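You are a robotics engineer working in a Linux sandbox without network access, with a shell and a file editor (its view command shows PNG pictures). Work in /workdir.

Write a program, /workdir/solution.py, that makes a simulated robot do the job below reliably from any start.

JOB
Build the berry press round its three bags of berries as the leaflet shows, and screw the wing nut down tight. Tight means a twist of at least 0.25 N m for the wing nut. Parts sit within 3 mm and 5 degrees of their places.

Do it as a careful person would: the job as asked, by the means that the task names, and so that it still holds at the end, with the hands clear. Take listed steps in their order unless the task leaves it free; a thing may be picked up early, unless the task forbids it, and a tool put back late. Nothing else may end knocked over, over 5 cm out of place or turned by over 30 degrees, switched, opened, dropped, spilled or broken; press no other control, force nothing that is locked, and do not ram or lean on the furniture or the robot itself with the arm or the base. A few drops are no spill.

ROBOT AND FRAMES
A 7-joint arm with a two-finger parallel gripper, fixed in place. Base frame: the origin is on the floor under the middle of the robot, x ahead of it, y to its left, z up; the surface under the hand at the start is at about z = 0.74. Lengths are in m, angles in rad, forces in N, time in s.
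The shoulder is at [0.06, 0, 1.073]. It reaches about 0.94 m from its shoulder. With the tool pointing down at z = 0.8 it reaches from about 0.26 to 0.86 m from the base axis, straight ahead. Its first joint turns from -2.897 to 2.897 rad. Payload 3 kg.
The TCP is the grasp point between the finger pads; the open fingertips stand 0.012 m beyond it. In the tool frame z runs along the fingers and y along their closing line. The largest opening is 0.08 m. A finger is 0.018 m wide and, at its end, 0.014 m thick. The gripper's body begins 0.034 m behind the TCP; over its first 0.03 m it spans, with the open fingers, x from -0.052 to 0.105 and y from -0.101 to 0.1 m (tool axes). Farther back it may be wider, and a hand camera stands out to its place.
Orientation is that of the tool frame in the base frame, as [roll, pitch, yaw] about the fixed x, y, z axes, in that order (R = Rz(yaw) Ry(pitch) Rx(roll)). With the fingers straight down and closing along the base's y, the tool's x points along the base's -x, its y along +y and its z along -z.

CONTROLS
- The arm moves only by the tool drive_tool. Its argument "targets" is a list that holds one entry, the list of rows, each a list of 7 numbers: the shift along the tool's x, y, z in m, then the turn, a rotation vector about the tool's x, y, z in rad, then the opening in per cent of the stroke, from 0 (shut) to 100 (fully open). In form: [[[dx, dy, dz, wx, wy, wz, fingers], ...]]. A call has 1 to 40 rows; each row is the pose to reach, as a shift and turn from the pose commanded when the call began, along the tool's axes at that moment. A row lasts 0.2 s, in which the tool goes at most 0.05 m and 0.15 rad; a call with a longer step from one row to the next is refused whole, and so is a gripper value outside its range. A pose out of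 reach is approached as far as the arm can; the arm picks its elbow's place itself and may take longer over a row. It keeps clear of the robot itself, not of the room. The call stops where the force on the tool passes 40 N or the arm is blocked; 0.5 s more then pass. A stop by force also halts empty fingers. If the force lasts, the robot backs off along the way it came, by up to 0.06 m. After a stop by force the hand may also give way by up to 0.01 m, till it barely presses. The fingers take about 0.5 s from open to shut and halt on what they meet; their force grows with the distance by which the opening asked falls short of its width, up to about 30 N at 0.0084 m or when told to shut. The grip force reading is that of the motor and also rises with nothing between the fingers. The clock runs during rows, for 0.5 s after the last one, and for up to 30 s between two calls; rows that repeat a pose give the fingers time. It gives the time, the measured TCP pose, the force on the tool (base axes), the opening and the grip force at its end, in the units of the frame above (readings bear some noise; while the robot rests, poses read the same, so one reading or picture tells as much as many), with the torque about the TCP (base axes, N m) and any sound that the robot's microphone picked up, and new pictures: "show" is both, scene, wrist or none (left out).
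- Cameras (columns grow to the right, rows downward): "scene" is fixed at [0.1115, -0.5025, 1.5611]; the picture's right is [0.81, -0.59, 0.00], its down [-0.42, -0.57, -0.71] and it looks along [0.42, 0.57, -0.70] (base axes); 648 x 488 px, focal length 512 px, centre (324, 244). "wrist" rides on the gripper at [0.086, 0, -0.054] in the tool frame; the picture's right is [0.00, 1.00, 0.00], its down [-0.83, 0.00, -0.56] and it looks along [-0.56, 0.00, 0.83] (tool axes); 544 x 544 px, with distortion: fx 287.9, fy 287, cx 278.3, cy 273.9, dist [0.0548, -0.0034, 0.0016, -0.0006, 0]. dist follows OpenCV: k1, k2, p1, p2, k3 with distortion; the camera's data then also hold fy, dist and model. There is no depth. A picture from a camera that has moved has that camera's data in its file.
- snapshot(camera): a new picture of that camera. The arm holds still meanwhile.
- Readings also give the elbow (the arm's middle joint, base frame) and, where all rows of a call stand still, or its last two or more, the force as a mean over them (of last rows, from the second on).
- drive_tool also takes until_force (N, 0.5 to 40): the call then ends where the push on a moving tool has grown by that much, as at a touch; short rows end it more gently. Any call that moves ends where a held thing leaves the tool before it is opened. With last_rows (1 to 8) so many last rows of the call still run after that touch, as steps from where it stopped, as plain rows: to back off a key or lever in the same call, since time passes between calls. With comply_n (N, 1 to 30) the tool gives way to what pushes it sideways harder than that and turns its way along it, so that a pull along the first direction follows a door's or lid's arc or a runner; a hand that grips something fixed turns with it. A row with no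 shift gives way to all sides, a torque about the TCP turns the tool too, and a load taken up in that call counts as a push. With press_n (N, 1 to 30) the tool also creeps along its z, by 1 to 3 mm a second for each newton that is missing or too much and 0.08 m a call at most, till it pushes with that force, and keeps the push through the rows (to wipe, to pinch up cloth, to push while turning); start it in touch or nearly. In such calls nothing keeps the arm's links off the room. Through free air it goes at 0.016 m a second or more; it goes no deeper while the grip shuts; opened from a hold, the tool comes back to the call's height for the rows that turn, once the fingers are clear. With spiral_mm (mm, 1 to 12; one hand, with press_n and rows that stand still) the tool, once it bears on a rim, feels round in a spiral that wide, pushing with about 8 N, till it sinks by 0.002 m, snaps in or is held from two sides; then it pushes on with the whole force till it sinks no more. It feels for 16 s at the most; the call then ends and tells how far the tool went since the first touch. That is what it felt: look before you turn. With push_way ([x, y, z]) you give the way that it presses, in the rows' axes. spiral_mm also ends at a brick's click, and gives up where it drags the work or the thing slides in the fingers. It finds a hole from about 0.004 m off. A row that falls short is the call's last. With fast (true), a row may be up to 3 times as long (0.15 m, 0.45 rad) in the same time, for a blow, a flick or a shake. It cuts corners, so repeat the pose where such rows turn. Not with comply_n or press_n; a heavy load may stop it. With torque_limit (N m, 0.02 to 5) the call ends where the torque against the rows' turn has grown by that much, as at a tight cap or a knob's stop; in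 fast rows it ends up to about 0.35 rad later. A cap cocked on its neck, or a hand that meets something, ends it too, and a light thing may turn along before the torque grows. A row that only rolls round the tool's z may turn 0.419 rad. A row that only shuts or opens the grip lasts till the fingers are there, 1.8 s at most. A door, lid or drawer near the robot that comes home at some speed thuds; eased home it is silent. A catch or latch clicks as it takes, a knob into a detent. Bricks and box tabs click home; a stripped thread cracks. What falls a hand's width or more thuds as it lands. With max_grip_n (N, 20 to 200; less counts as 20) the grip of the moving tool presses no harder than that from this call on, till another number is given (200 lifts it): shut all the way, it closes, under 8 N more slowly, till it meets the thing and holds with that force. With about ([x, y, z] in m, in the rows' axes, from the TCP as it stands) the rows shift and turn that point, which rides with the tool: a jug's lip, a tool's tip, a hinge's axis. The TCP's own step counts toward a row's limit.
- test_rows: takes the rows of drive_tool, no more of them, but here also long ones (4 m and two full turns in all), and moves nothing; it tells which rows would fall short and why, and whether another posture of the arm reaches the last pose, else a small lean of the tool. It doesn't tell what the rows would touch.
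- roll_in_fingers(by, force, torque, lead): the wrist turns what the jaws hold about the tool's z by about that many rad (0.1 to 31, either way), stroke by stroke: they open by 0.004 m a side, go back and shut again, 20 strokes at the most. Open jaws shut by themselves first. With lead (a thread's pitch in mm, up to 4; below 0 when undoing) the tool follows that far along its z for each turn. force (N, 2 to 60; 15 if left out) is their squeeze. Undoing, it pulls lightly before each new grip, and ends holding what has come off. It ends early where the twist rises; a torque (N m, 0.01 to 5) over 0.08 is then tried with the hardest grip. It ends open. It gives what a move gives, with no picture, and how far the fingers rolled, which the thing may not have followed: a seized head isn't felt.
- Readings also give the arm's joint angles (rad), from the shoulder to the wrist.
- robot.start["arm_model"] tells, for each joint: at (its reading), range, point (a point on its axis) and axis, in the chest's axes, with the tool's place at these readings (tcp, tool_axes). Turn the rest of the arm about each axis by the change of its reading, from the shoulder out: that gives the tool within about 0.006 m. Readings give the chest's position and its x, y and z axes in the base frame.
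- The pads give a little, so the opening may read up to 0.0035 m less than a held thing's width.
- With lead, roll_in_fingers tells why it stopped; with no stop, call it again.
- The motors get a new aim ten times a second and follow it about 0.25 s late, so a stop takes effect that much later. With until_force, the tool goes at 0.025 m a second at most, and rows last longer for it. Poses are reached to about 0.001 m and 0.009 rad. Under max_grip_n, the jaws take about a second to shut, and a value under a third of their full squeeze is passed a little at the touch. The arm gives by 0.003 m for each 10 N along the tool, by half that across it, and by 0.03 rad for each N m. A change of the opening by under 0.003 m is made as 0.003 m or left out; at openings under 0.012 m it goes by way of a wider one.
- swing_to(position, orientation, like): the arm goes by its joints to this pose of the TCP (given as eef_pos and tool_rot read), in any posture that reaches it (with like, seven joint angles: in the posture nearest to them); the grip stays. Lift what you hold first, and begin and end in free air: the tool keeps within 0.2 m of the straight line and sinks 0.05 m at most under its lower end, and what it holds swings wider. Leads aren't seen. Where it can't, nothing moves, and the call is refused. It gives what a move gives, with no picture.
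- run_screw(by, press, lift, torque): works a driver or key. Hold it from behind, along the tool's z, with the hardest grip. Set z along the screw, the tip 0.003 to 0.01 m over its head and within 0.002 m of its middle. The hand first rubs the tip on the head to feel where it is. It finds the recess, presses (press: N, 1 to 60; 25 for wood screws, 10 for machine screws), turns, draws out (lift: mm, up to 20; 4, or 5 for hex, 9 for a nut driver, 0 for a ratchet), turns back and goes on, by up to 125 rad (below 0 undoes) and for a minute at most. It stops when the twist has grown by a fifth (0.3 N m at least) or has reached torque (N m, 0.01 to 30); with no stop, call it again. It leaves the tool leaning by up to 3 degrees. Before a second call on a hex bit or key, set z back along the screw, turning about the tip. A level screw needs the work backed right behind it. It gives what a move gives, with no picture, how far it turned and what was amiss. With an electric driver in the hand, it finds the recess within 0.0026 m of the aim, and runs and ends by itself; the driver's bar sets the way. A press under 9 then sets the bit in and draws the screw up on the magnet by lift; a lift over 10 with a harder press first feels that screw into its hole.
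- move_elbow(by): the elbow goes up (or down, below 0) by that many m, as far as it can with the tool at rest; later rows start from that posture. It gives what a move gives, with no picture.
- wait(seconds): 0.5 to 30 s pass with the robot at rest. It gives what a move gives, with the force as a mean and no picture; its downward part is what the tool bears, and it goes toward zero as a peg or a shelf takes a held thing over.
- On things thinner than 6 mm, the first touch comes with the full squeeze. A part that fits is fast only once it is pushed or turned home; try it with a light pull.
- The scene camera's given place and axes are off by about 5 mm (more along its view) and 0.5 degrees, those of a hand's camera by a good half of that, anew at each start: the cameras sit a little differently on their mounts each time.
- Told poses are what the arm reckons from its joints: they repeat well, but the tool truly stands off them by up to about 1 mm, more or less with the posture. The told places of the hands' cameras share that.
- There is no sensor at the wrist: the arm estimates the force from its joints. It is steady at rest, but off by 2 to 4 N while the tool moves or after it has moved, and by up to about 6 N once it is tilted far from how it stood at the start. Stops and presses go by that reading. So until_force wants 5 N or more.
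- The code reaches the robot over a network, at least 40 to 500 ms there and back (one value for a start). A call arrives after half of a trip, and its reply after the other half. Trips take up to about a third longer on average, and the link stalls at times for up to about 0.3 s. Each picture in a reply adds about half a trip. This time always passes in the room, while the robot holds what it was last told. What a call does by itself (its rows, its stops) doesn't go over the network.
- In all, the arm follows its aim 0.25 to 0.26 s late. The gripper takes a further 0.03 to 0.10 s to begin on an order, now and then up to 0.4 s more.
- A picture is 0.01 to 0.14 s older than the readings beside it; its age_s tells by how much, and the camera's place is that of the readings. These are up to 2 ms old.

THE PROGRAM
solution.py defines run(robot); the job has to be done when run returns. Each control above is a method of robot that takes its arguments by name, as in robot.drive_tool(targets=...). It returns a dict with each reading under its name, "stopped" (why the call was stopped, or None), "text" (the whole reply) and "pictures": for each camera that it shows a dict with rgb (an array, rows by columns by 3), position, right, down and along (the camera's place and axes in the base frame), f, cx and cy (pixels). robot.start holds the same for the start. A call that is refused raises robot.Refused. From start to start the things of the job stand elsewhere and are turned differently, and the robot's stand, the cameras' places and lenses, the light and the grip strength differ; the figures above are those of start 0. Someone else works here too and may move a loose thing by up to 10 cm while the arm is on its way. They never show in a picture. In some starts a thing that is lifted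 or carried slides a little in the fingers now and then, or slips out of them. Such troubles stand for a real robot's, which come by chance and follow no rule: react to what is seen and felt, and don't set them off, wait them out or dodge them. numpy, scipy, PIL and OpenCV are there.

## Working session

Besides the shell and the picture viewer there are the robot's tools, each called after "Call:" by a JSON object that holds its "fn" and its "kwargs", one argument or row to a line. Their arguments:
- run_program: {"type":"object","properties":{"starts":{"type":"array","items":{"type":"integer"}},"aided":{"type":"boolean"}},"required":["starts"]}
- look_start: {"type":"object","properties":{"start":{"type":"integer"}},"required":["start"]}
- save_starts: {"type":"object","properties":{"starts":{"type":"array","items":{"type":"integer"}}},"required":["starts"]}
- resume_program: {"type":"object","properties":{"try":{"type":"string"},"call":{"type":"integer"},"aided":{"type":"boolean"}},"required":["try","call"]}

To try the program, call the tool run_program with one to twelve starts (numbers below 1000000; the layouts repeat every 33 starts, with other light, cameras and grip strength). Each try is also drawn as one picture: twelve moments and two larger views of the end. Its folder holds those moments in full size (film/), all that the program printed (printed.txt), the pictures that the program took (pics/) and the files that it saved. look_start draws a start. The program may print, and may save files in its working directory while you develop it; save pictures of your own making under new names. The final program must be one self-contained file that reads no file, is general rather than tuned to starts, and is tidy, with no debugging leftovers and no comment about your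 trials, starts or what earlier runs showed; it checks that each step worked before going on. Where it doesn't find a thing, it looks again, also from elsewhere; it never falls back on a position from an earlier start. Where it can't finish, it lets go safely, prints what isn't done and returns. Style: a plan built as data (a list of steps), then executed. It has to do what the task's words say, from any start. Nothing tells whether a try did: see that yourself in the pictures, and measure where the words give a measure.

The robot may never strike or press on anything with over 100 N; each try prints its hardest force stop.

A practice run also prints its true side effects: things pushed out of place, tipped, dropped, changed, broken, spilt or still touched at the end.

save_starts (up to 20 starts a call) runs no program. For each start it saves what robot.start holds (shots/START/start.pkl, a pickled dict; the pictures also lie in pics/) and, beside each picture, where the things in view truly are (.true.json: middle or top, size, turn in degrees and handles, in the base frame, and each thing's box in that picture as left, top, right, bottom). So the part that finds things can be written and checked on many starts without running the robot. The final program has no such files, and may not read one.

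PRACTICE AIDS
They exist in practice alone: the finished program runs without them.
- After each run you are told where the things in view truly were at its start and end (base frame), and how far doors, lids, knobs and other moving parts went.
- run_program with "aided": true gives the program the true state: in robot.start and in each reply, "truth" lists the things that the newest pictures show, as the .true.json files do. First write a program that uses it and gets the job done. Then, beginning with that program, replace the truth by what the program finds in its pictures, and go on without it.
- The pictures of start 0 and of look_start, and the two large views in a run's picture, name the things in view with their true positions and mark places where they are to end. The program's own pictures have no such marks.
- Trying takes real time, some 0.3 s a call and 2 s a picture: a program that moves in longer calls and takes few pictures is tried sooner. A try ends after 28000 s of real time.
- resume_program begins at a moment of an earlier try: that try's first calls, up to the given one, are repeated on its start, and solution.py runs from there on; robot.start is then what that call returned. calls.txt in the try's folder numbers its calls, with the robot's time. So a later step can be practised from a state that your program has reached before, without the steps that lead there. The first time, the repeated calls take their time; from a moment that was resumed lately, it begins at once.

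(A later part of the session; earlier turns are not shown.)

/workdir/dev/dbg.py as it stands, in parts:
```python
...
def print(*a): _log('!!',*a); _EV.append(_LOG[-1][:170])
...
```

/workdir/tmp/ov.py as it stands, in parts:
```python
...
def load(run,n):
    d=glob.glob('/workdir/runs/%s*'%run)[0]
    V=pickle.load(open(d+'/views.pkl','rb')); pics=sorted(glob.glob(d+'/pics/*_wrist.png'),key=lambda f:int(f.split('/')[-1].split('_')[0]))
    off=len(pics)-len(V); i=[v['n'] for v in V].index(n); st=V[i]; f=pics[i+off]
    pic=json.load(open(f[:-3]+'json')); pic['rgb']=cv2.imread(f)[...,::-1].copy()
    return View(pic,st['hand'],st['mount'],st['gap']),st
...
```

Call:
{"fn": "run_program", "kwargs": {
  "starts": [1,2,3,4,5,6,7,8]
}}

```text
start 1: the program ran to its end; ended at 1046 s after 680 calls; force stops 0; side effects: none; picture: runs/021_start1/film.png
truly, at the start (base frame, m): berry press pan middle [0.526, 0.17, 0.837], turned 98.0 degrees; muslin berry bag middle [0.699, 0.552, 0.783], turned -89.0 degrees; muslin berry bag middle [0.7, 0.462, 0.783], turned -89.0 degrees; muslin berry bag middle [0.702, 0.372, 0.783], turned -89.0 degrees; press stave middle [0.519, 0.56, 0.801], turned -89.0 degrees; press stave middle [0.52, 0.51, 0.801], turned -89.0 degrees; press stave middle [0.52, 0.46, 0.801], turned -89.0 degrees; press stave middle [0.521, 0.41, 0.801], turned -89.0 degrees; press stave middle [0.522, 0.36, 0.801], turned -89.0 degrees; press stave middle [0.604, 0.561, 0.801], turned -89.0 degrees; press stave middle [0.605, 0.511, 0.801], turned -89.0 degrees; press stave middle [0.605, 0.461, 0.801], turned -89.0 degrees; press stave middle [0.606, 0.411, 0.801], turned -89.0 degrees; press stave middle [0.607, 0.361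, 0.801], turned -89.0 degrees; basket hoop middle [0.648, -0.102, 0.754], turned -88.0 degrees; pressing board middle [0.487, -0.091, 0.758], turned -88.0 degrees
truly, at the end (base frame, m): berry press pan middle [0.526, 0.17, 0.837], turned 98.0 degrees; muslin berry bag middle [0.524, 0.201, 0.815], turned 159.0 degrees; muslin berry bag middle [0.477, 0.163, 0.815], turned -32.0 degrees; press stave middle [0.499, 0.099, 0.833], turned -100.0 degrees; press stave middle [0.443, 0.158, 0.833], turned 8.0 degrees; press stave middle [0.523, 0.236, 0.833], turned -100.0 degrees; press stave middle [0.562, 0.217, 0.833], turned -136.0 degrees; press stave middle [0.581, 0.178, 0.833], turned -172.0 degrees; press stave middle [0.573, 0.135, 0.833], turned 152.0 degrees; press stave middle [0.542, 0.105, 0.833], turned -64.0 degrees; press stave middle [0.462, 0.119, 0.833], turned -136.0 degrees; press stave middle [0.452, 0.199, 0.834], turned -28.0 degrees; press stave middle [0.481, 0.23, 0.833], turned -64.0 degrees; basket hoop middle [0.512, 0.168, 0.884], turned -90.0 degrees; pressing board middle [0.512, 0.168, 0.868], turned -82.0 degrees; pressing block middle [0.513, 0.168, 0.897], turned -90.0 degrees
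[246 425s] !! stand stave 8 in its socket: the stave does not go into its place
[296 486s] !! stand stave 8 in its socket: the stave does not go into its place
[339 537s] !! stand stave 8 in its socket: the stave does not go into its place
[384 591s] !! stand stave 8 in its socket: the stave does not go into its place
[468 699s] !! stand stave 9 in its socket: the stave does not go into its place
[680 1046s] !! The press is built and the wing nut is tight.
cpu 59

start 2: the program ran to its end; ended at 617 s after 303 calls; force stops 0; side effects: none; picture: runs/021_start2/film.png
truly, at the start (base frame, m): berry press pan middle [0.595, 0.222, 0.837], turned -98.0 degrees; muslin berry bag middle [0.682, 0.624, 0.783], turned -84.0 degrees; muslin berry bag middle [0.691, 0.534, 0.783], turned -84.0 degrees; muslin berry bag middle [0.7, 0.444, 0.783], turned -84.0 degrees; press stave middle [0.502, 0.615, 0.801], turned -84.0 degrees; press stave middle [0.507, 0.566, 0.801], turned -84.0 degrees; press stave middle [0.512, 0.516, 0.801], turned -84.0 degrees; press stave middle [0.517, 0.466, 0.801], turned -84.0 degrees; press stave middle [0.522, 0.416, 0.801], turned -84.0 degrees; press stave middle [0.586, 0.624, 0.801], turned -84.0 degrees; press stave middle [0.591, 0.574, 0.801], turned -84.0 degrees; press stave middle [0.596, 0.524, 0.801], turned -84.0 degrees; press stave middle [0.601, 0.475, 0.801], turned -84.0 degrees; press stave middle [0.606, 0.425, 0.801], turned -84.0 degrees; basket hoop middle [0.651, -0.103, 0.754], turned -99.0 degrees; pressing board middle [0.496, -0.061, 0.758], turned -99.0 degrees
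truly, at the end (base frame, m): berry press pan middle [0.595, 0.222, 0.837], turned -98.0 degrees; muslin berry bag middle [0.588, 0.193, 0.815], turned -103.0 degrees; muslin berry bag middle [0.644, 0.216, 0.815], turned 98.0 degrees; muslin berry bag middle [0.597, 0.252, 0.815], turned 30.0 degrees; press stave middle [0.64, 0.283, 0.833], turned -116.0 degrees; press stave middle [0.679, 0.211, 0.833], turned -8.0 degrees; press stave middle [0.58, 0.157, 0.833], turned -116.0 degrees; press stave middle [0.549, 0.187, 0.833], turned 28.0 degrees; press stave middle [0.541, 0.23, 0.833], turned -8.0 degrees; press stave middle [0.55, 0.62, 0.801], turned -85.0 degrees; press stave middle [0.597, 0.289, 0.833], turned -80.0 degrees; press stave middle [0.671, 0.253, 0.833], turned -152.0 degrees; press stave middle [0.661, 0.172, 0.833], turned 137.0 degrees; press stave middle [0.623, 0.151, 0.833], turned -80.0 degrees; basket hoop middle [0.651, -0.103, 0.754], turned -99.0 degrees; pressing board middle [0.496, -0.061, 0.758], turned -99.0 degrees
[268 543s] !! stand stave 9 in its socket: the stave does not sit in its place
[275 559s] !! stand stave 9 in its socket: the fingers missed the stave
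[284 576s] !! stand stave 9 in its socket: the fingers missed the stave
[290 589s] !! stand stave 9 in its socket: the fingers missed the stave
[296 602s] !! stand stave 9 in its socket: the fingers missed the stave
[302 616s] !! stand stave 9 in its socket: the fingers missed the stave
[303 617s] !! Not done: stand stave 9 in its socket; stand stave 10 in its socket; push the tray back; put the hoop over the staves; lay the board on the bags; put the bl
cpu 80

start 3: the program ran to its end; ended at 578 s after 267 calls; force stops 0; side effects: none; picture: runs/021_start3/film.png
truly, at the start (base frame, m): berry press pan middle [0.598, 0.248, 0.837], turned 70.0 degrees; muslin berry bag middle [0.67, 0.66, 0.783], turned -85.0 degrees; muslin berry bag middle [0.678, 0.57, 0.783], turned -85.0 degrees; muslin berry bag middle [0.686, 0.481, 0.783], turned -85.0 degrees; press stave middle [0.49, 0.654, 0.801], turned -85.0 degrees; press stave middle [0.495, 0.604, 0.801], turned -85.0 degrees; press stave middle [0.499, 0.554, 0.801], turned -85.0 degrees; press stave middle [0.503, 0.504, 0.801], turned -85.0 degrees; press stave middle [0.508, 0.455, 0.801], turned -85.0 degrees; press stave middle [0.575, 0.661, 0.801], turned -85.0 degrees; press stave middle [0.579, 0.612, 0.801], turned -85.0 degrees; press stave middle [0.584, 0.562, 0.801], turned -85.0 degrees; press stave middle [0.588, 0.512, 0.801], turned -85.0 degrees; press stave middle [0.593, 0.462, 0.801], turned -85.0 degrees; basket hoop middle [0.63, -0.027, 0.754], turned -93.0 degrees; pressing board middle [0.471, -0.003, 0.758], turned -93.0 degrees
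truly, at the end (base frame, m): berry press pan middle [0.598, 0.248, 0.837], turned 70.0 degrees; muslin berry bag middle [0.61, 0.276, 0.815], turned 125.0 degrees; muslin berry bag middle [0.552, 0.265, 0.815], turned -45.0 degrees; muslin berry bag middle [0.591, 0.219, 0.815], turned 16.0 degrees; press stave middle [0.415, 0.649, 0.801], turned -86.0 degrees; press stave middle [0.418, 0.599, 0.801], turned -86.0 degrees; press stave middle [0.586, 0.323, 0.833], turned -92.0 degrees; press stave middle [0.651, 0.273, 0.833], turned -164.0 degrees; press stave middle [0.65, 0.23, 0.833], turned -20.0 degrees; press stave middle [0.5, 0.656, 0.801], turned -86.0 degrees; press stave middle [0.503, 0.606, 0.801], turned -86.0 degrees; press stave middle [0.507, 0.556, 0.801], turned -85.0 degrees; press stave middle [0.594, 0.549, 0.761], turned -56.0 degrees; press stave middle [0.627, 0.309, 0.833], turned -128.0 degrees; basket hoop middle [0.63, -0.027, 0.754], turned -93.0 degrees; pressing board middle [0.471, -0.003, 0.758], turned -93.0 degrees
[220 460s] !! stand stave 4 in its socket: the stave is not where it was seen
[266 576s] !! stand stave 5 in its socket: the stave slipped out of the fingers
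[266 576s] !! stand stave 5 in its socket: the hand cannot get at the stave
[266 576s] !! stand stave 5 in its socket: the hand cannot get at the stave
[266 576s] !! stand stave 5 in its socket: the hand cannot get at the stave
[266 576s] !! stand stave 5 in its socket: the hand cannot get at the stave
[266 576s] !! stand stave 5 in its socket: the hand cannot get at the stave
[267 578s] !! Not done: stand stave 5 in its socket; stand stave 6 in its socket; stand stave 7 in its socket; stand stave 8 in its socket; stand stave 9 in its socket; s
cpu 109

start 4: the program ran to its end; ended at 308 s after 157 calls; force stops 0; side effects: none; picture: runs/021_start4/film.png
truly, at the start (base frame, m): berry press pan middle [0.585, 0.15, 0.837], turned -97.0 degrees; muslin berry bag middle [0.688, 0.556, 0.783], turned -85.0 degrees; muslin berry bag middle [0.695, 0.466, 0.783], turned -85.0 degrees; muslin berry bag middle [0.702, 0.376, 0.783], turned -85.0 degrees; press stave middle [0.508, 0.551, 0.801], turned -85.0 degrees; press stave middle [0.512, 0.501, 0.801], turned -85.0 degrees; press stave middle [0.516, 0.452, 0.801], turned -85.0 degrees; press stave middle [0.52, 0.402, 0.801], turned -85.0 degrees; press stave middle [0.524, 0.352, 0.801], turned -85.0 degrees; press stave middle [0.593, 0.558, 0.801], turned -85.0 degrees; press stave middle [0.597, 0.508, 0.801], turned -85.0 degrees; press stave middle [0.601, 0.458, 0.801], turned -85.0 degrees; press stave middle [0.605, 0.408, 0.801], turned -85.0 degrees; press stave middle [0.609, 0.359, 0.801], turned -85.0 degrees; basket hoop middle [0.638, -0.118, 0.754], turned -94.0 degrees; pressing board middle [0.48, -0.09, 0.758], turned -94.0 degrees
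truly, at the end (base frame, m): berry press pan middle [0.585, 0.15, 0.837], turned -97.0 degrees; muslin berry bag middle [0.58, 0.121, 0.815], turned -102.0 degrees; muslin berry bag middle [0.634, 0.145, 0.815], turned 108.0 degrees; muslin berry bag middle [0.587, 0.18, 0.815], turned 28.0 degrees; press stave middle [0.508, 0.551, 0.801], turned -85.0 degrees; press stave middle [0.512, 0.501, 0.801], turned -85.0 degrees; press stave middle [0.571, 0.085, 0.833], turned -115.0 degrees; press stave middle [0.539, 0.114, 0.833], turned 29.0 degrees; press stave middle [0.531, 0.157, 0.833], turned -7.0 degrees; press stave middle [0.593, 0.558, 0.801], turned -85.0 degrees; press stave middle [0.597, 0.508, 0.801], turned -85.0 degrees; press stave middle [0.601, 0.458, 0.801], turned -85.0 degrees; press stave middle [0.605, 0.408, 0.801], turned -85.0 degrees; press stave middle [0.614, 0.08, 0.833], turned -79.0 degrees; basket hoop middle [0.638, -0.118, 0.754], turned -94.0 degrees; pressing board middle [0.48, -0.09, 0.758], turned -94.0 degrees
[120 231s] !! stand stave 4 in its socket: the stave does not sit in its place
[126 244s] !! stand stave 4 in its socket: the fingers missed the stave
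[132 258s] !! stand stave 4 in its socket: the fingers missed the stave
[141 275s] !! stand stave 4 in its socket: the fingers missed the stave
[150 293s] !! stand stave 4 in its socket: the fingers missed the stave
[156 306s] !! stand stave 4 in its socket: the fingers missed the stave
[157 308s] !! Not done: stand stave 4 in its socket; stand stave 5 in its socket; stand stave 6 in its socket; stand stave 7 in its socket; stand stave 8 in its socket; s
cpu 15

start 5: the program ran to its end; ended at 1243 s after 544 calls; force stops 0; side effects: none; picture: runs/021_start5/film.png
truly, at the start (base frame, m): berry press pan middle [0.59, 0.202, 0.837], turned 101.0 degrees; muslin berry bag middle [0.751, 0.581, 0.783], turned -90.0 degrees; muslin berry bag middle [0.751, 0.491, 0.783], turned -90.0 degrees; muslin berry bag middle [0.75, 0.401, 0.783], turned -90.0 degrees; press stave middle [0.571, 0.592, 0.801], turned -90.0 degrees; press stave middle [0.571, 0.542, 0.801], turned -90.0 degrees; press stave middle [0.571, 0.492, 0.801], turned -90.0 degrees; press stave middle [0.57, 0.442, 0.801], turned -90.0 degrees; press stave middle [0.57, 0.392, 0.801], turned -90.0 degrees; press stave middle [0.656, 0.591, 0.801], turned -90.0 degrees; press stave middle [0.656, 0.541, 0.801], turned -90.0 degrees; press stave middle [0.656, 0.491, 0.801], turned -90.0 degrees; press stave middle [0.655, 0.441, 0.801], turned -90.0 degrees; press stave middle [0.655, 0.391, 0.801], turned -90.0 degrees; basket hoop middle [0.7, -0.082, 0.754], turned -84.0 degrees; pressing board middle [0.539, -0.081, 0.758], turned -84.0 degrees
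truly, at the end (base frame, m): berry press pan middle [0.59, 0.202, 0.837], turned 101.0 degrees; muslin berry bag middle [0.586, 0.234, 0.815], turned 160.0 degrees; muslin berry bag middle [0.541, 0.193, 0.815], turned -89.0 degrees; press stave middle [0.568, 0.13, 0.833], turned -97.0 degrees; press stave middle [0.507, 0.185, 0.833], turned 11.0 degrees; press stave middle [0.542, 0.26, 0.833], turned -61.0 degrees; press stave middle [0.623, 0.251, 0.833], turned -133.0 degrees; press stave middle [0.644, 0.213, 0.833], turned -169.0 degrees; press stave middle [0.639, 0.17, 0.833], turned 155.0 degrees; press stave middle [0.609, 0.139, 0.834], turned 119.0 degrees; press stave middle [0.528, 0.147, 0.833], turned -133.0 degrees; press stave middle [0.512, 0.228, 0.833], turned -25.0 degrees; press stave middle [0.584, 0.268, 0.833], turned -97.0 degrees; basket hoop middle [0.576, 0.198, 0.884], turned -83.0 degrees; pressing board middle [0.576, 0.2, 0.868], turned -79.0 degrees; pressing block middle [0.576, 0.199, 0.897], turned -83.0 degrees
[227 509s] !! stand stave 9 in its socket: the stave is not where it was seen
[290 692s] !! stand stave 10 in its socket: the stave is not where it was seen
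[313 746s] !! stand stave 10 in its socket: no stave is to be seen
[544 1242s] !! The press is built and the wing nut is tight.
cpu 209

start 6: the program ran to its end; ended at 1201 s after 461 calls; force stops 0; side effects: none; picture: runs/021_start6/film.png
truly, at the start (base frame, m): berry press pan middle [0.541, 0.258, 0.837], turned -84.0 degrees; muslin berry bag middle [0.706, 0.627, 0.783], turned -89.0 degrees; muslin berry bag middle [0.707, 0.537, 0.783], turned -89.0 degrees; muslin berry bag middle [0.708, 0.447, 0.783], turned -89.0 degrees; press stave middle [0.526, 0.635, 0.801], turned -89.0 degrees; press stave middle [0.527, 0.585, 0.801], turned -89.0 degrees; press stave middle [0.527, 0.535, 0.801], turned -89.0 degrees; press stave middle [0.528, 0.485, 0.801], turned -89.0 degrees; press stave middle [0.528, 0.435, 0.801], turned -89.0 degrees; press stave middle [0.611, 0.636, 0.801], turned -89.0 degrees; press stave middle [0.612, 0.586, 0.801], turned -89.0 degrees; press stave middle [0.612, 0.536, 0.801], turned -89.0 degrees; press stave middle [0.613, 0.486, 0.801], turned -89.0 degrees; press stave middle [0.613, 0.436, 0.801], turned -89.0 degrees; basket hoop middle [0.67, -0.01, 0.754], turned -92.0 degrees; pressing board middle [0.511, 0.012, 0.758], turned -92.0 degrees
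truly, at the end (base frame, m): berry press pan middle [0.541, 0.258, 0.837], turned -84.0 degrees; muslin berry bag middle [0.54, 0.228, 0.815], turned -105.0 degrees; muslin berry bag middle [0.59, 0.265, 0.815], turned 96.0 degrees; muslin berry bag middle [0.536, 0.288, 0.815], turned -33.0 degrees; press stave middle [0.451, 0.634, 0.801], turned -90.0 degrees; press stave middle [0.625, 0.267, 0.833], turned -174.0 degrees; press stave middle [0.451, 0.534, 0.801], turned -90.0 degrees; press stave middle [0.504, 0.213, 0.833], turned -138.0 degrees; press stave middle [0.486, 0.253, 0.833], turned -174.0 degrees; press stave middle [0.571, 0.328, 0.833], turned 78.0 degrees; press stave middle [0.608, 0.306, 0.833], turned 42.0 degrees; press stave middle [0.616, 0.225, 0.833], turned 149.0 degrees; press stave middle [0.584, 0.196, 0.833], turned 114.0 degrees; press stave middle [0.541, 0.191, 0.833], turned 78.0 degrees; basket hoop middle [0.67, -0.01, 0.754], turned -92.0 degrees; pressing board middle [0.511, 0.012, 0.758], turned -92.0 degrees
[230 556s] !! stand stave 4 in its socket: the stave slipped out of the fingers
[253 600s] !! stand stave 5 in its socket: the stave slipped out of the fingers
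[277 643s] !! stand stave 6 in its socket: the fingers missed the stave
[350 821s] !! stand stave 9 in its socket: the stave is not where it was seen
[372 872s] !! stand stave 9 in its socket: no stave is to be seen
[394 946s] !! stand stave 9 in its socket: no stave is to be seen
[416 1022s] !! stand stave 9 in its socket: no stave is to be seen
[438 1099s] !! stand stave 9 in its socket: no stave is to be seen
[460 1176s] !! stand stave 9 in its socket: no stave is to be seen
[461 1201s] !! Not done: stand stave 9 in its socket; stand stave 10 in its socket; push the tray back; put the hoop over the staves; lay the board on the bags; put the b
cpu 312

start 7: the program ran to its end; ended at 458 s after 309 calls; force stops 2, the hardest at 40 N; side effects: none; picture: runs/021_start7/film.png
truly, at the start (base frame, m): berry press pan middle [0.59, 0.156, 0.837], turned -100.0 degrees; muslin berry bag middle [0.691, 0.541, 0.783], turned -95.0 degrees; muslin berry bag middle [0.682, 0.451, 0.783], turned -95.0 degrees; muslin berry bag middle [0.674, 0.362, 0.783], turned -95.0 degrees; press stave middle [0.512, 0.567, 0.801], turned -95.0 degrees; press stave middle [0.508, 0.518, 0.801], turned -95.0 degrees; press stave middle [0.503, 0.468, 0.801], turned -95.0 degrees; press stave middle [0.498, 0.418, 0.801], turned -95.0 degrees; press stave middle [0.494, 0.368, 0.801], turned -95.0 degrees; press stave middle [0.597, 0.559, 0.801], turned -95.0 degrees; press stave middle [0.592, 0.51, 0.801], turned -95.0 degrees; press stave middle [0.588, 0.46, 0.801], turned -95.0 degrees; press stave middle [0.583, 0.41, 0.801], turned -95.0 degrees; press stave middle [0.578, 0.36, 0.801], turned -95.0 degrees; basket hoop middle [0.668, -0.105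, 0.754], turned -90.0 degrees; pressing board middle [0.508, -0.088, 0.758], turned -90.0 degrees
truly, at the end (base frame, m): berry press pan middle [0.59, 0.156, 0.837], turned -100.0 degrees; muslin berry bag middle [0.689, 0.539, 0.783], turned -96.0 degrees; muslin berry bag middle [0.682, 0.451, 0.783], turned -95.0 degrees; muslin berry bag middle [0.674, 0.362, 0.783], turned -95.0 degrees; press stave middle [0.512, 0.567, 0.801], turned -95.0 degrees; press stave middle [0.508, 0.518, 0.801], turned -95.0 degrees; press stave middle [0.503, 0.468, 0.801], turned -95.0 degrees; press stave middle [0.498, 0.418, 0.801], turned -95.0 degrees; press stave middle [0.494, 0.368, 0.801], turned -95.0 degrees; press stave middle [0.597, 0.559, 0.801], turned -95.0 degrees; press stave middle [0.592, 0.51, 0.801], turned -95.0 degrees; press stave middle [0.588, 0.46, 0.801], turned -95.0 degrees; press stave middle [0.583, 0.41, 0.801], turned -95.0 degrees; press stave middle [0.578, 0.36, 0.801], turned -95.0 degrees; basket hoop middle [0.668, -0.105, 0.754], turned -90.0 degrees; pressing board middle [0.508, -0.088, 0.758], turned -90.0 degrees
[71 125s] !! stand bag 1 between the ribs: the bag does not go into its place
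[118 190s] !! stand bag 1 between the ribs: the bag does not go into its place
[167 258s] !! stand bag 1 between the ribs: the bag does not go into its place
[213 321s] !! stand bag 1 between the ribs: the bag does not go into its place
[261 386s] !! stand bag 1 between the ribs: the bag does not go into its place
[304 444s] !! stand bag 1 between the ribs: the bag does not go into its place
[309 458s] !! Not done: stand bag 1 between the ribs; stand bag 2 between the ribs; stand bag 3 between the ribs; stand stave 1 in its socket; stand stave 2 in its socket
cpu 17

start 8: the program ran to its end; ended at 968 s after 478 calls; force stops 0; side effects: none; picture: runs/021_start8/film.png
truly, at the start (base frame, m): berry press pan middle [0.586, 0.087, 0.837], turned -89.0 degrees; muslin berry bag middle [0.676, 0.49, 0.783], turned -88.0 degrees; muslin berry bag middle [0.68, 0.4, 0.783], turned -88.0 degrees; muslin berry bag middle [0.683, 0.31, 0.783], turned -88.0 degrees; press stave middle [0.496, 0.492, 0.801], turned -88.0 degrees; press stave middle [0.498, 0.442, 0.801], turned -88.0 degrees; press stave middle [0.5, 0.392, 0.801], turned -88.0 degrees; press stave middle [0.502, 0.343, 0.801], turned -88.0 degrees; press stave middle [0.504, 0.293, 0.801], turned -88.0 degrees; press stave middle [0.581, 0.496, 0.801], turned -88.0 degrees; press stave middle [0.583, 0.446, 0.801], turned -88.0 degrees; press stave middle [0.585, 0.396, 0.801], turned -88.0 degrees; press stave middle [0.587, 0.346, 0.801], turned -88.0 degrees; press stave middle [0.589, 0.296, 0.801], turned -88.0 degrees; basket hoop middle [0.645, -0.158, 0.754], turned -89.0 degrees; pressing board middle [0.485, -0.143, 0.758], turned -89.0 degrees
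truly, at the end (base frame, m): berry press pan middle [0.586, 0.087, 0.837], turned -89.0 degrees; muslin berry bag middle [0.584, 0.057, 0.815], turned -37.0 degrees; press stave middle [0.657, 0.129, 0.833], turned -143.0 degrees; press stave middle [0.623, 0.021, 0.833], turned -71.0 degrees; press stave middle [0.545, 0.045, 0.833], turned 37.0 degrees; press stave middle [0.531, 0.086, 0.833], turned -179.0 degrees; press stave middle [0.67, 0.089, 0.833], turned -179.0 degrees; press stave middle [0.545, 0.127, 0.834], turned -35.0 degrees; press stave middle [0.578, 0.153, 0.833], turned -71.0 degrees; press stave middle [0.621, 0.154, 0.833], turned -107.0 degrees; press stave middle [0.658, 0.047, 0.833], turned 145.0 degrees; press stave middle [0.58, 0.021, 0.833], turned -107.0 degrees; basket hoop middle [0.6, 0.088, 0.884], turned -90.0 degrees; pressing board middle [0.602, 0.088, 0.868], turned -89.0 degrees; pressing block middle [0.601, 0.088, 0.897], turned -88.0 degrees; thrust washer middle [0.6, 0.087, 0.915], turned -89.0 degrees
[156 304s] !! stand stave 4 in its socket: the stave is not where it was seen
[197 393s] !! stand stave 6 in its socket: the stave is not where it was seen
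[478 968s] !! The press is built and the wing nut is tight.
cpu 67
```

```bash
cd /workdir; cat > tmp/lg.sh <<'E'
#!/bin/sh
# lg.sh run from to [all]
d=$(ls -d /workdir/runs/$1*|head -1)
if [ "$4" = all ]; then awk -v a=$2 -v b=$3 '$1>=a&&$1<=b' $d/all.txt | sed 's/drive_tool//; s/, /,/g; s/ {} / /; s/\.0,/,/g; s/ j7 [-0-9.]*//' | cut -c1-200
else awk -v a=$2 -v b=$3 '{n=substr($1,2)+0} n>=a&&n<=b' $d/log.txt | sed 's/stopped in row/row/; s/; the commanded.*//; s/  */ /g' | cut -c1-${W:-190}; fi
E
chmod +x tmp/lg.sh; tmp/lg.sh 021_start7 16 45; tmp/lg.sh 021_start7 17 40 all; echo; tmp/lg.sh 021_start4 103 128
```

```text
[16 40s] mount [ 88.2 -1.6 -50.8] pan (604.2 153.4 737.7 y168.7 t0.0)
[16 40s] STEP stand bag 1 between the ribs
[19 51s] close True bag (690.2 540.7 741.7 y-0.0 t0.0) hand (693.0 539.0 882.4 y19.9 t21.0)
[25 62s] track bag held 0.68 n 124 [ 4.4 -0.1 -4.6] [-0.5 0.2 -0.2]
[25 62s] track pan 0.83 n 638 [ 2.7 2.5 -0. ] [ 0. -0. 1.4]
[27 64s] track bag held 0.72 n 122 [ 0.4 -0. -0.3] [-0.1 -0.3 -0. ]
[27 64s] track pan 0.82 n 622 [ 0. -0.2 -0. ] [ 0. 0. -0.3]
[29 67s] track bag held 0.68 n 122 [ 0.1 0. -0.1] [-0.1 -0.3 -0. ]
[29 67s] track pan 0.66 n 511 [-1.9 -1.8 0. ] [ 0. 0. -0.1]
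[31 69s] stop {'until_force': 9.0} [0.5809, 0.1271, 0.8432] F [-1.3, -0.2, -0.3] T [-0.1, -0.24, 0.08] gap 0.0457 row 10: touch
[34 74s] track bag held 0.65 n 122 [ 0.1 -0. -0. ] [-0.1 -0.1 -0. ]
[34 74s] track pan 0.66 n 503 [0.2 0. 0. ] [ 0. 0. -0.1]
[36 76s] stop {'until_force': 9.0} [0.5796, 0.1293, 0.8432] F [-0.8, -0.5, 1.6] T [-0.02, -0.12, 0.0] gap 0.0457 row 9: touch
[39 81s] track bag held 0.68 n 122 [ 0.1 -0. -0.1] [-0. -0.2 -0. ]
[39 81s] track pan 0.64 n 504 [-0.4 -0. 0. ] [ 0. 0. -0.1]
[43 85s] stop {'until_force': 9.0} [0.5807, 0.1263, 0.8431] F [-1.1, -1.2, 0.9] T [0.04, -0.16, 0.11] gap 0.0457 row 10: touch
17 49.3  n40 last[346.9,186,93.8,-14.5,17.6,91.8,85.6] -> [691.5,528.5,896.6] rpy[2.5,-20,-167.6] F[0.2,0.2,-0.2] T[-0.08,-0.02,-0.03] gap 0.0679 
18 50.6  n4 last[-0.6,-8.7,14.7,0,0.5,-7,85.6] -> [693,539,882.4] rpy[0,-21,-160.1] F[-0.8,-0.3,-0.8] T[-0.04,-0.17,-0.01] gap 0.0679 
20 52.2  n4 last[-17.9,-2.4,41.1,0,-0,-0,85.6] -> [690.3,540.6,837.9] rpy[-0,-21.1,-160.1] F[-0.9,-0.2,-0.1] T[0,-0.28,-0.08] gap 0.0679 
21 55.0  n11 last[-9.7,0,25.4,0,-0,-0,85.6] {'until_force': 10} -> [689.9,540.8,810.2] rpy[-0,-21.1,-160.1] F[-1.7,0.4,0.9] T[-0.17,-0.25,-0.04] gap 0.0679 
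22 56.7  n2 last[0,0,0,0,0,0,0.0] -> [690.6,540.6,810.9] rpy[-0.1,-20.9,-160.0] F[-2,0.3,1.0] T[-0.12,-0.25,0.02] gap 0.0459 
23 57.9  n3 last[9,0,-23.3,0,-0,-0,0.0] -> [690.6,540.2,835.4] rpy[-0.2,-20.9,-160.0] F[-0.7,0.7,-1.8] T[-0.11,-0.15,-0.11] gap 0.0457 
24 62.3  n19 last[-160.6,350.8,-259.8,-0.5,0,1.2,0.0] -> [582,127.9,1020.9] rpy[0,-21,-161.4] F[-1.3,0.1,-0.6] T[-0.17,-0.23,0.01] gap 0.0457 
26 64.5  n7 last[-0.9,-1.1,5.9,-2.5,-0.2,8.2,0.0] -> [583.2,129.8,1015.5] rpy[0.6,-20.8,-170.1] F[-1.1,0.5,-2.8] T[-0.11,-0.22,-0.03] gap 0.0457 
28 67.2  n9 last[-55.6,1.7,145.2,-0,0.3,0.3,0.0] -> [582.6,129,859.7] rpy[0.6,-20.8,-170.6] F[-1.2,-0.1,-2.0] T[-0.21,-0.23,-0.04] gap 0.0457 
30 68.8  n4 last[-1.8,0.9,-0.7,0,0,0,0.0] -> [580.7,127.8,859.5] rpy[0.6,-20.8,-170.6] F[-0.6,0.9,-1.4] T[-0.2,-0.15,0.04] gap 0.0457 
31 71.4  n11 last[-9.3,0.3,24.3,-0,-0,0,0.0] {'until_force': 9.0} -> [580.9,127.1,843.2] rpy[0.6,-20.8,-170.6] F[-1.3,-0.2,-0.3] T[-0.1,-0.24,0.08] gap 0.0457 stopped in row 10: the force on the tool 
32 72.6  n3 last[5.9,-0.2,-15.2,0,0,0,0.0] -> [580.9,127.8,859.3] rpy[0.6,-20.8,-170.6] F[-1.5,1.1,-1.6] T[-0.22,-0.35,-0.08] gap 0.0457 
33 74.0  n4 last[-0.3,0.4,-0.1,0,0.3,0.1,0.0] -> [580.4,127.8,859.2] rpy[0.8,-21.3,-170.6] F[-1.8,1,-1.2] T[-0.15,-0.16,-0.04] gap 0.0457 
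35 75.6  n4 last[-0.9,-1.1,-0.3,0,0,0,0.0] -> [579.9,128.8,859.5] rpy[0.8,-21.2,-170.6] F[0.1,-0.8,-0.9] T[-0.04,0.03,0.06] gap 0.0457 
36 78.0  n11 last[-9.5,0.3,24.3,-0,-0,0,0.0] {'until_force': 9.0} -> [579.6,129.3,843.2] rpy[0.8,-21.3,-170.6] F[-0.8,-0.5,1.6] T[-0.02,-0.12,0.0] gap 0.0457 stopped in row 9: the force on the tool ch
37 79.2  n3 last[5.9,-0.2,-15.1,0,0,0,0.0] -> [579.5,128.8,859.0] rpy[0.8,-21.2,-170.6] F[-0.5,1,-1.4] T[-0.21,-0.16,-0.16] gap 0.0457 
38 80.6  n4 last[1,1.1,0.4,0.1,0.1,0.1,0.0] -> [580.1,127.8,859.2] rpy[0.8,-21.2,-170.6] F[-1.1,-0.4,-1.9] T[-0.08,-0.23,-0.1] gap 0.0457 
40 82.2  n4 last[0.1,1.6,-0,0,0,0,0.0] -> [581.5,126.2,859.2] rpy[0.8,-21.3,-170.6] F[-1.1,-1,-2.0] T[0.03,-0.19,0.03] gap 0.0457 

[105 207s] track pan 0.87 n 510 [-0.1 -0.2 0. ] [-0. 0. -0.1]
[105 207s] track stave 0.74 n 167 [ 0.8 -0.9 0.7] [0. 0.1 0.7]
[105 207s] STEP stand stave 4 in its socket
[107 211s] close True stave (609.2 359.4 743.9 y4.6 t0.0) hand (608.1 359.0 929.3 y4.8 t0.2)
[113 221s] track stave held 0.75 n 85 [-0.6 0. 0.2] [-0.2 -0.9 -0. ]
[113 221s] track pan 0.82 n 523 [ 0.2 -0.6 0. ] [-0. -0. 0.3]
[115 224s] track stave held 0.80 n 85 [ 0.7 -0.1 -0.4] [ 0.1 -0.1 0. ]
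[115 224s] track pan 0.78 n 391 [-0.1 0.7 0. ] [ 0. 0. -0.2]
[117 228s] in (0.3 0.4 8.7 y0.1 t0.4) F [-0.7, -2.0, 3.8]
[120 231s] track pan 0.83 n 484 [-0.2 -0.2 0. ] [ 0. -0. -0.]
[120 231s] track stave 0.72 n 203 [ 2.5 -0.7 1.9] [-0.5 -0.4 0.9]
[120 231s] !! stand stave 4 in its socket: the stave does not sit in its place
[122 238s] close True stave (612.5 79.9 777.8 y11.9 t0.0) hand (616.5 80.0 963.0 y-167.8 t10.1)
[124 240s] stop {'until_force': 10} [0.6127, 0.0804, 0.8997] F [-0.4, 0.3, 2.8] T [0.41, -0.12, -0.1] gap 0.0272 row 8: touch
[126 244s] !! stand stave 4 in its socket: the fingers missed the stave
[128 251s] close True stave (615.4 80.5 777.8 y11.7 t0.0) hand (612.8 79.5 963.0 y11.9 t10.0)
```

```bash
cd /workdir && grep -h "mount" runs/021_start*/log.txt; tmp/lg.sh 021_start3 243 266; tmp/lg.sh 021_start3 255 266 all; echo; tmp/lg.sh 021_start6 222 280;  tmp/lg.sh 021_start6 224 231 all
```

```text
[32 92s] mount [ 82.5   1.7 -48.8] pan (511.5 167.9 740.4 y7.9 t0.0)
[672 1036s]   stop {'press_n': 5, 'torque_limit': 0.55} [0.5116, 0.1676, 0.94] F [1.7, 0.3, 0.3] T [-0.06, 0.29, -0.08] gap 0.0315 stopped in row 10: the torque grew by the amount asked; the commanded pose is now the measured one 
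[32 95s] mount [ 85.4  -2.3 -56.1] pan (609.8 219.3 738.9 y172.6 t0.0)
[32 97s] mount [ 83.7   2.6 -52.4] pan (584.1 253.5 740.0 y-19.6 t0.0)
[16 41s] mount [ 88.4   1.5 -55.7] pan (600.4 148.8 739.9 y173.5 t0.0)
[32 100s] mount [ 88.4  -0.3 -59.7] pan (575.6 199.3 739.7 y11.3 t0.0)
[537 1233s]   stop {'press_n': 5, 'torque_limit': 0.55} [0.5759, 0.1989, 0.9409] F [-0.7, 1.7, 3.3] T [-0.19, 0.27, -0.2] gap 0.0303 stopped in row 4: the torque grew by the amount asked; the commanded pose is now the measured one 
[32 101s] mount [ 83.7  -0.8 -53.7] pan (555.4 259.7 739.3 y-174.4 t0.0)
[16 40s] mount [ 88.2  -1.6 -50.8] pan (604.2 153.4 737.7 y168.7 t0.0)
[16 44s] mount [ 87.   -0.7 -55.5] pan (601.1 87.2 740.6 y-179.0 t0.0)
[470 955s]   stop {'press_n': 5, 'torque_limit': 0.55} [0.6009, 0.0869, 0.9396] F [-0.8, 2.6, 0.0] T [-0.15, -0.24, -0.02] gap 0.0315 stopped in row 10: the torque grew by the amount asked; the commanded pose is now the measured one 
[244 540s] close True stave (421.6 548.6 744.0 y4.8 t0.0) hand (425.0 548.4 928.9 y-175.4 t0.2)
[253 555s] track stave held 0.75 n 86 [-1.5 -0.1 1.3] [ 0.4 -0.1 -0.1]
[253 555s] track pan 0.83 n 529 [ 0. -0. -0.] [0. 0. 0.1]
[255 558s] track stave held 0.82 n 86 [ 0.8 0. -0.4] [ 0. -0.2 -0. ]
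[255 558s] track pan 0.82 n 369 [-0.1 0.1 -0. ] [ 0. -0. -0.2]
[256 561s] in (0.5 -0.4 8.4 y-0.2 t0.4) F [-0.3, 1.8, 3.6]
[259 564s] track pan 0.82 n 484 [ 0.1 -0. -0. ] [ 0. -0. -0.1]
[259 564s] track stave 0.82 n 169 [-0.9 -0.1 1.5] [ 0.1 -0.4 0.2]
[259 564s] STEP stand stave 5 in its socket
[261 568s] close True stave (512.6 506.0 744.0 y5.0 t0.0) hand (512.7 505.9 928.9 y-174.5 t0.2)
[266 575s] stop {} [0.5154, 0.4949, 1.0062] F [0.1, 1.5, -0.8] T [-0.16, -0.14, -0.07] gap 0.0 row 5: the held thing left the tool
[266 576s] !! stand stave 5 in its socket: the stave slipped out of the fingers
[266 576s] !! stand stave 5 in its socket: the hand cannot get at the stave
[266 576s] !! stand stave 5 in its socket: the hand cannot get at the stave
[266 576s] !! stand stave 5 in its socket: the hand cannot get at the stave
[266 576s] !! stand stave 5 in its socket: the hand cannot get at the stave
[266 576s] !! stand stave 5 in its socket: the hand cannot get at the stave
[266 576s] STEP let go
256 560.6  n7 last[-0,-0.1,16.6,0,-0,0,0.0] {'until_force': 9.0} -> [585.2,323.4,900.3] rpy[-0.3,0.1,-1.9] F[-0.3,1.8,3.6] T[-0.11,-0.22,0.14] gap 0.0091 
257 562.0  n2 last[0,0,0,0,0,0,26.6] -> [585,323.4,899.9] rpy[0,0.1,-1.4] F[0.3,2.2,3.9] T[-0.19,-0.17,0.14] gap 0.0211 
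258 564.3  n8 last[0.1,0.6,-85,0,0,0,26.6] -> [585,323.5,983.4] rpy[-0.3,0.1,-1.4] F[-0.9,0.7,0.7] T[-0.09,-0.17,0.0] gap 0.0211 
260 567.9  n11 last[77.1,179.9,56.1,0.4,-0,-7.2,34.1] -> [512.7,505.9,928.9] rpy[0.1,0.2,5.5] F[1.1,0.8,1.3] T[-0.02,0.05,0.08] gap 0.0271 
262 569.9  n4 last[-0.4,0.2,52,-0,0,0.6,34.1] -> [513.1,506,876.9] rpy[0.2,0.1,5.1] F[0.5,-0.5,1.2] T[0.18,-0.03,-0.15] gap 0.0271 
263 572.2  n8 last[0,0,17.9,0,-0,0,34.1] {'until_force': 10} -> [513.1,506.5,859.1] rpy[0.2,0.1,5.1] F[0.6,1.9,1.3] T[-0.01,-0.05,0.19] gap 0.0271 
264 573.5  n2 last[0,0,0,0,0,0,0.0] -> [513.3,506.5,859.2] rpy[0.2,0.1,5.1] F[0.7,1.9,1.4] T[0,-0.05,0.19] gap 0.0091 
265 574.8  n3 last[0,0,-25,0,-0,0,0.0] -> [513.1,506.4,883.5] rpy[0.2,0.1,5.1] F[1.2,0.8,-2.3] T[0.07,-0.04,0.0] gap 0.0091 
266 576.5  n13 last[-15.1,-196.7,-185.1,-0,-0,-29.2,0.0] -> [515.4,494.9,1006.2] rpy[0.1,-0.1,6.6] F[0.1,1.5,-0.8] T[-0.16,-0.14,-0.07] gap 0.0000 stopped in row 5: the held thing left the tool; the c

[223 514s] stock True pan (555.4 259.4 739.3 y-174.5 t0.0) trays ['(598.6 -55.1 739.3 y-1.6 t0.0)', '(523.9 538.8 739.3 y0.2 t0.0)'] ['hoop(669 -9 743)', 'washer(590 -145 743)', 'board(511 1
[225 547s] close True stave (450.2 535.0 743.3 y0.3 t0.0) hand (452.0 534.3 927.1 y-179.1 t0.0)
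[230 554s] stop {} [0.4497, 0.5347, 0.8833] F [1.9, -1.1, 0.6] T [0.21, 0.2, 0.01] gap 0.0 row 3: the held thing left the tool
[230 556s] !! stand stave 4 in its socket: the stave slipped out of the fingers
[232 558s] close True stave (537.6 485.5 743.3 y1.1 t0.0) hand (537.4 484.7 928.5 y-179.6 t0.0)
[238 573s] track stave held 0.60 n 88 [ 1.4 0.3 -1.2] [0.3 0. 0.1]
[238 573s] track pan 0.80 n 528 [-0.3 -0.4 -0. ] [-0. -0. 0.1]
[240 576s] track stave held 0.83 n 89 [ 2. 0.1 -1.8] [ 0. -0.6 -0.3]
[240 576s] track pan 0.80 n 366 [ 0.6 0.5 -0. ] [-0. 0. -0.2]
[244 583s] in (-0.4 -0.6 12.2 y0.6 t0.7) F [-3.5, -5.3, 12.8]
[247 588s] track pan 0.82 n 482 [-0.3 -0.2 0. ] [ 0. 0. -0.1]
[247 588s] track stave 0.72 n 165 [1.7 0.9 1.3] [ 0. -0. 0.9]
[247 588s] STEP stand stave 5 in its socket
[249 592s] close True stave (452.0 584.6 743.3 y-0.3 t0.0) hand (451.6 584.1 927.6 y-0.8 t0.1)
[253 600s] !! stand stave 5 in its socket: the stave slipped out of the fingers
[255 602s] close True stave (536.9 535.3 743.3 y0.1 t0.0) hand (536.3 535.3 928.4 y0.2 t0.2)
[263 618s] track stave held 0.63 n 86 [-0.5 0.2 0.2] [ 0. -0.1 0.1]
[263 618s] track pan 0.79 n 540 [0.2 0.5 0. ] [-0. -0. 0.1]
[265 622s] track pan 0.80 n 326 [-0.4 -0. 0. ] [0. 0. 0.3]
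[268 627s] in (-0.4 -0.4 8.6 y-0.0 t0.2) F [1.4, -1.7, 3.0]
[271 631s] track pan 0.76 n 464 [0.2 0.1 0. ] [-0. -0. -0.3]
[271 631s] track stave 0.84 n 140 [-0.6 -1.2 2. ] [-0. 0.1 -0.2]
[271 631s] STEP stand stave 6 in its socket
[273 636s] close True stave (469.3 603.1 743.3 y106.0 t0.0) hand (467.9 613.3 927.6 y-76.0 t0.0)
[275 638s] stop {'until_force': 10} [0.4697, 0.6038, 0.8713] F [3.2, -0.2, -0.7] T [0.13, 0.55, 0.08] gap 0.0274 row 7: touch
[277 643s] !! stand stave 6 in its socket: the fingers missed the stave
[279 645s] close True stave (451.0 584.0 743.3 y178.9 t0.0) hand (470.0 603.4 927.5 y-74.2 t0.1)
224 546.9  n24 last[-573.6,516.7,-109.3,-10.1,-15.2,67.3,34.1] -> [452,534.3,927.1] rpy[-0,0,0.9] F[0,0.2,-0.2] T[0.14,0.06,0.14] gap 0.0275 
226 549.1  n4 last[1.2,0.7,51.7,0,-0,0.6,34.1] -> [451.1,535.2,875.9] rpy[-0,0,0.4] F[1.7,-0.4,-1.7] T[0.07,0.27,0.08] gap 0.0275 
227 550.7  n4 last[0.9,-0.2,0,0,0,0,34.1] -> [450,534.9,876.0] rpy[-0,0,0.4] F[3.2,1.1,0.1] T[-0.06,0.41,0.14] gap 0.0275 
228 553.1  n8 last[0,0,17.7,0,-0,0,34.1] {'until_force': 10} -> [449.8,535.2,858.1] rpy[-0,0,0.4] F[1.9,-0.1,-0.3] T[0.18,0.31,0.17] gap 0.0275 
229 554.5  n2 last[0,0,0,0,0,0,0.0] -> [449.9,535.2,858.3] rpy[-0,0,0.4] F[1.7,-0.2,0.0] T[0.22,0.29,0.17] gap 0.0094 
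230 555.9  n3 last[0,0,-25,-0,-0,0,0.0] -> [449.7,534.7,883.3] rpy[-0,0,0.4] F[1.9,-1.1,0.6] T[0.21,0.2,0.01] gap 0.0000 stopped in row 3: the held thing left the tool; the commande
231 558.3  n8 last[-87.3,-50.3,-45,0,0,-0.2,34.1] -> [537.4,484.7,928.5] rpy[-0,0,0.4] F[1.9,-0.8,-1.4] T[0.08,0.37,0.07] gap 0.0270 
```

```bash
cd /workdir && tmp/lg.sh 021_start1 196 225; tmp/lg.sh 021_start1 384 412; python tmp/ov.py 021_start1 tmp/m.png $(python -c "
import pickle;V=pickle.load(open('/workdir/runs/021_start1/views.pkl','rb'));print(*[v['n'] for v in V if 196<v['n']][:4])")
```

```text
[198 367s] track stave held 0.76 n 83 [ 1.1 0.2 -0.7] [-0. 0.5 0.1]
[198 367s] track pan 0.78 n 405 [ 0.2 -0. -0. ] [-0. -0. 0.3]
[200 370s] track stave held 0.87 n 83 [-0.5 0. 1.1] [0. 2.3 0. ]
[200 370s] track pan 0.79 n 278 [-0.4 0.1 -0. ] [ 0. 0. -0.2]
[205 375s] stop {'until_force': 9.0} [0.4991, 0.0988, 0.9064] F [1.7, -0.5, 0.3] T [0.12, 0.3, -0.03] gap 0.009 row 7: touch
[208 380s] track stave held 0.77 n 83 [ 0.4 -0. -0.2] [-0.2 -0.3 -0. ]
[208 380s] track pan 0.80 n 258 [ 0.1 -0.1 -0. ] [0. 0. 0.]
[212 384s] stop {'until_force': 9.0} [0.4998, 0.0996, 0.9061] F [-0.8, -0.5, 0.5] T [0.13, 0.1, 0.03] gap 0.009 row 7: touch
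[215 388s] track stave held 0.81 n 84 [ 0.1 -0. -0.2] [-0.3 -0.8 0. ]
[215 388s] track pan 0.82 n 256 [ 0. 0.1 -0. ] [0. 0. 0.]
[219 392s] stop {'until_force': 9.0} [0.501, 0.1004, 0.906] F [0.8, 0.4, 1.5] T [0.07, 0.11, 0.18] gap 0.009 row 6: touch
[222 396s] track stave held 0.83 n 84 [ 0.4 0. -0.3] [-0. 0.1 0. ]
[222 396s] track pan 0.79 n 266 [ 0.2 0.1 -0. ] [0. 0. 0.]
[224 398s] stop {'until_force': 9.0} [0.4997, 0.0986, 0.9059] F [0.3, -0.3, 1.8] T [0.02, 0.28, 0.09] gap 0.009 row 7: touch
[384 591s] !! stand stave 8 in its socket: the stave does not go into its place
[386 593s] track stave held 0.69 n 85 [-0.7 -0. 0.5] [-0.1 -0.3 -0.1]
[386 593s] track pan 0.78 n 405 [-0. -0.2 -0. ] [-0. -0. 0.2]
[388 596s] track stave held 0.80 n 86 [ 1.6 0.1 -1.3] [ 0.2 -0.2 -0. ]
[388 596s] track pan 0.81 n 331 [ 0. 0.3 -0. ] [ 0. 0. -0.2]
[392 600s] stop {'until_force': 9.0} [0.4983, 0.0998, 0.9054] F [0.5, 0.6, 1.4] T [0.07, 0.15, 0.16] gap 0.0092 row 7: touch
[395 604s] track stave held 0.75 n 87 [ 0.6 0.1 -0.6] [ 0.1 -0.4 -0.2]
[395 604s] track pan 0.80 n 327 [ 0.1 0. -0. ] [ 0. 0. -0.1]
[397 606s] stop {'until_force': 9.0} [0.4988, 0.0999, 0.9054] F [1.1, 0.0, 0.5] T [0.0, 0.2, 0.02] gap 0.0092 row 6: touch
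[400 610s] track stave held 0.76 n 89 [ 0.5 0.1 -0.6] [ 0.1 -0.7 -0.2]
[400 610s] track pan 0.83 n 323 [-0.3 -0.4 0. ] [0. 0. 0.1]
[404 614s] stop {'until_force': 9.0} [0.4983, 0.0996, 0.9052] F [0.5, -0.8, 1.3] T [0.11, 0.08, 0.12] gap 0.0092 row 6: touch
[407 619s] track stave held 0.79 n 91 [ 1. 0.1 -1.3] [ 0. -1.9 -0.3]
[407 619s] track pan 0.81 n 327 [-0.1 0.3 -0. ] [ 0. 0. -0.1]
[411 623s] stop {'until_force': 9.0} [0.4963, 0.0975, 0.8981] F [1.1, -0.1, 0.1] T [0.1, -0.01, -0.07] gap 0.0092 row 8: touch
[411 625s] in (1.0 -1.6 10.9 y0.1 t0.6) F [1.1, -0.1, 0.1]
```

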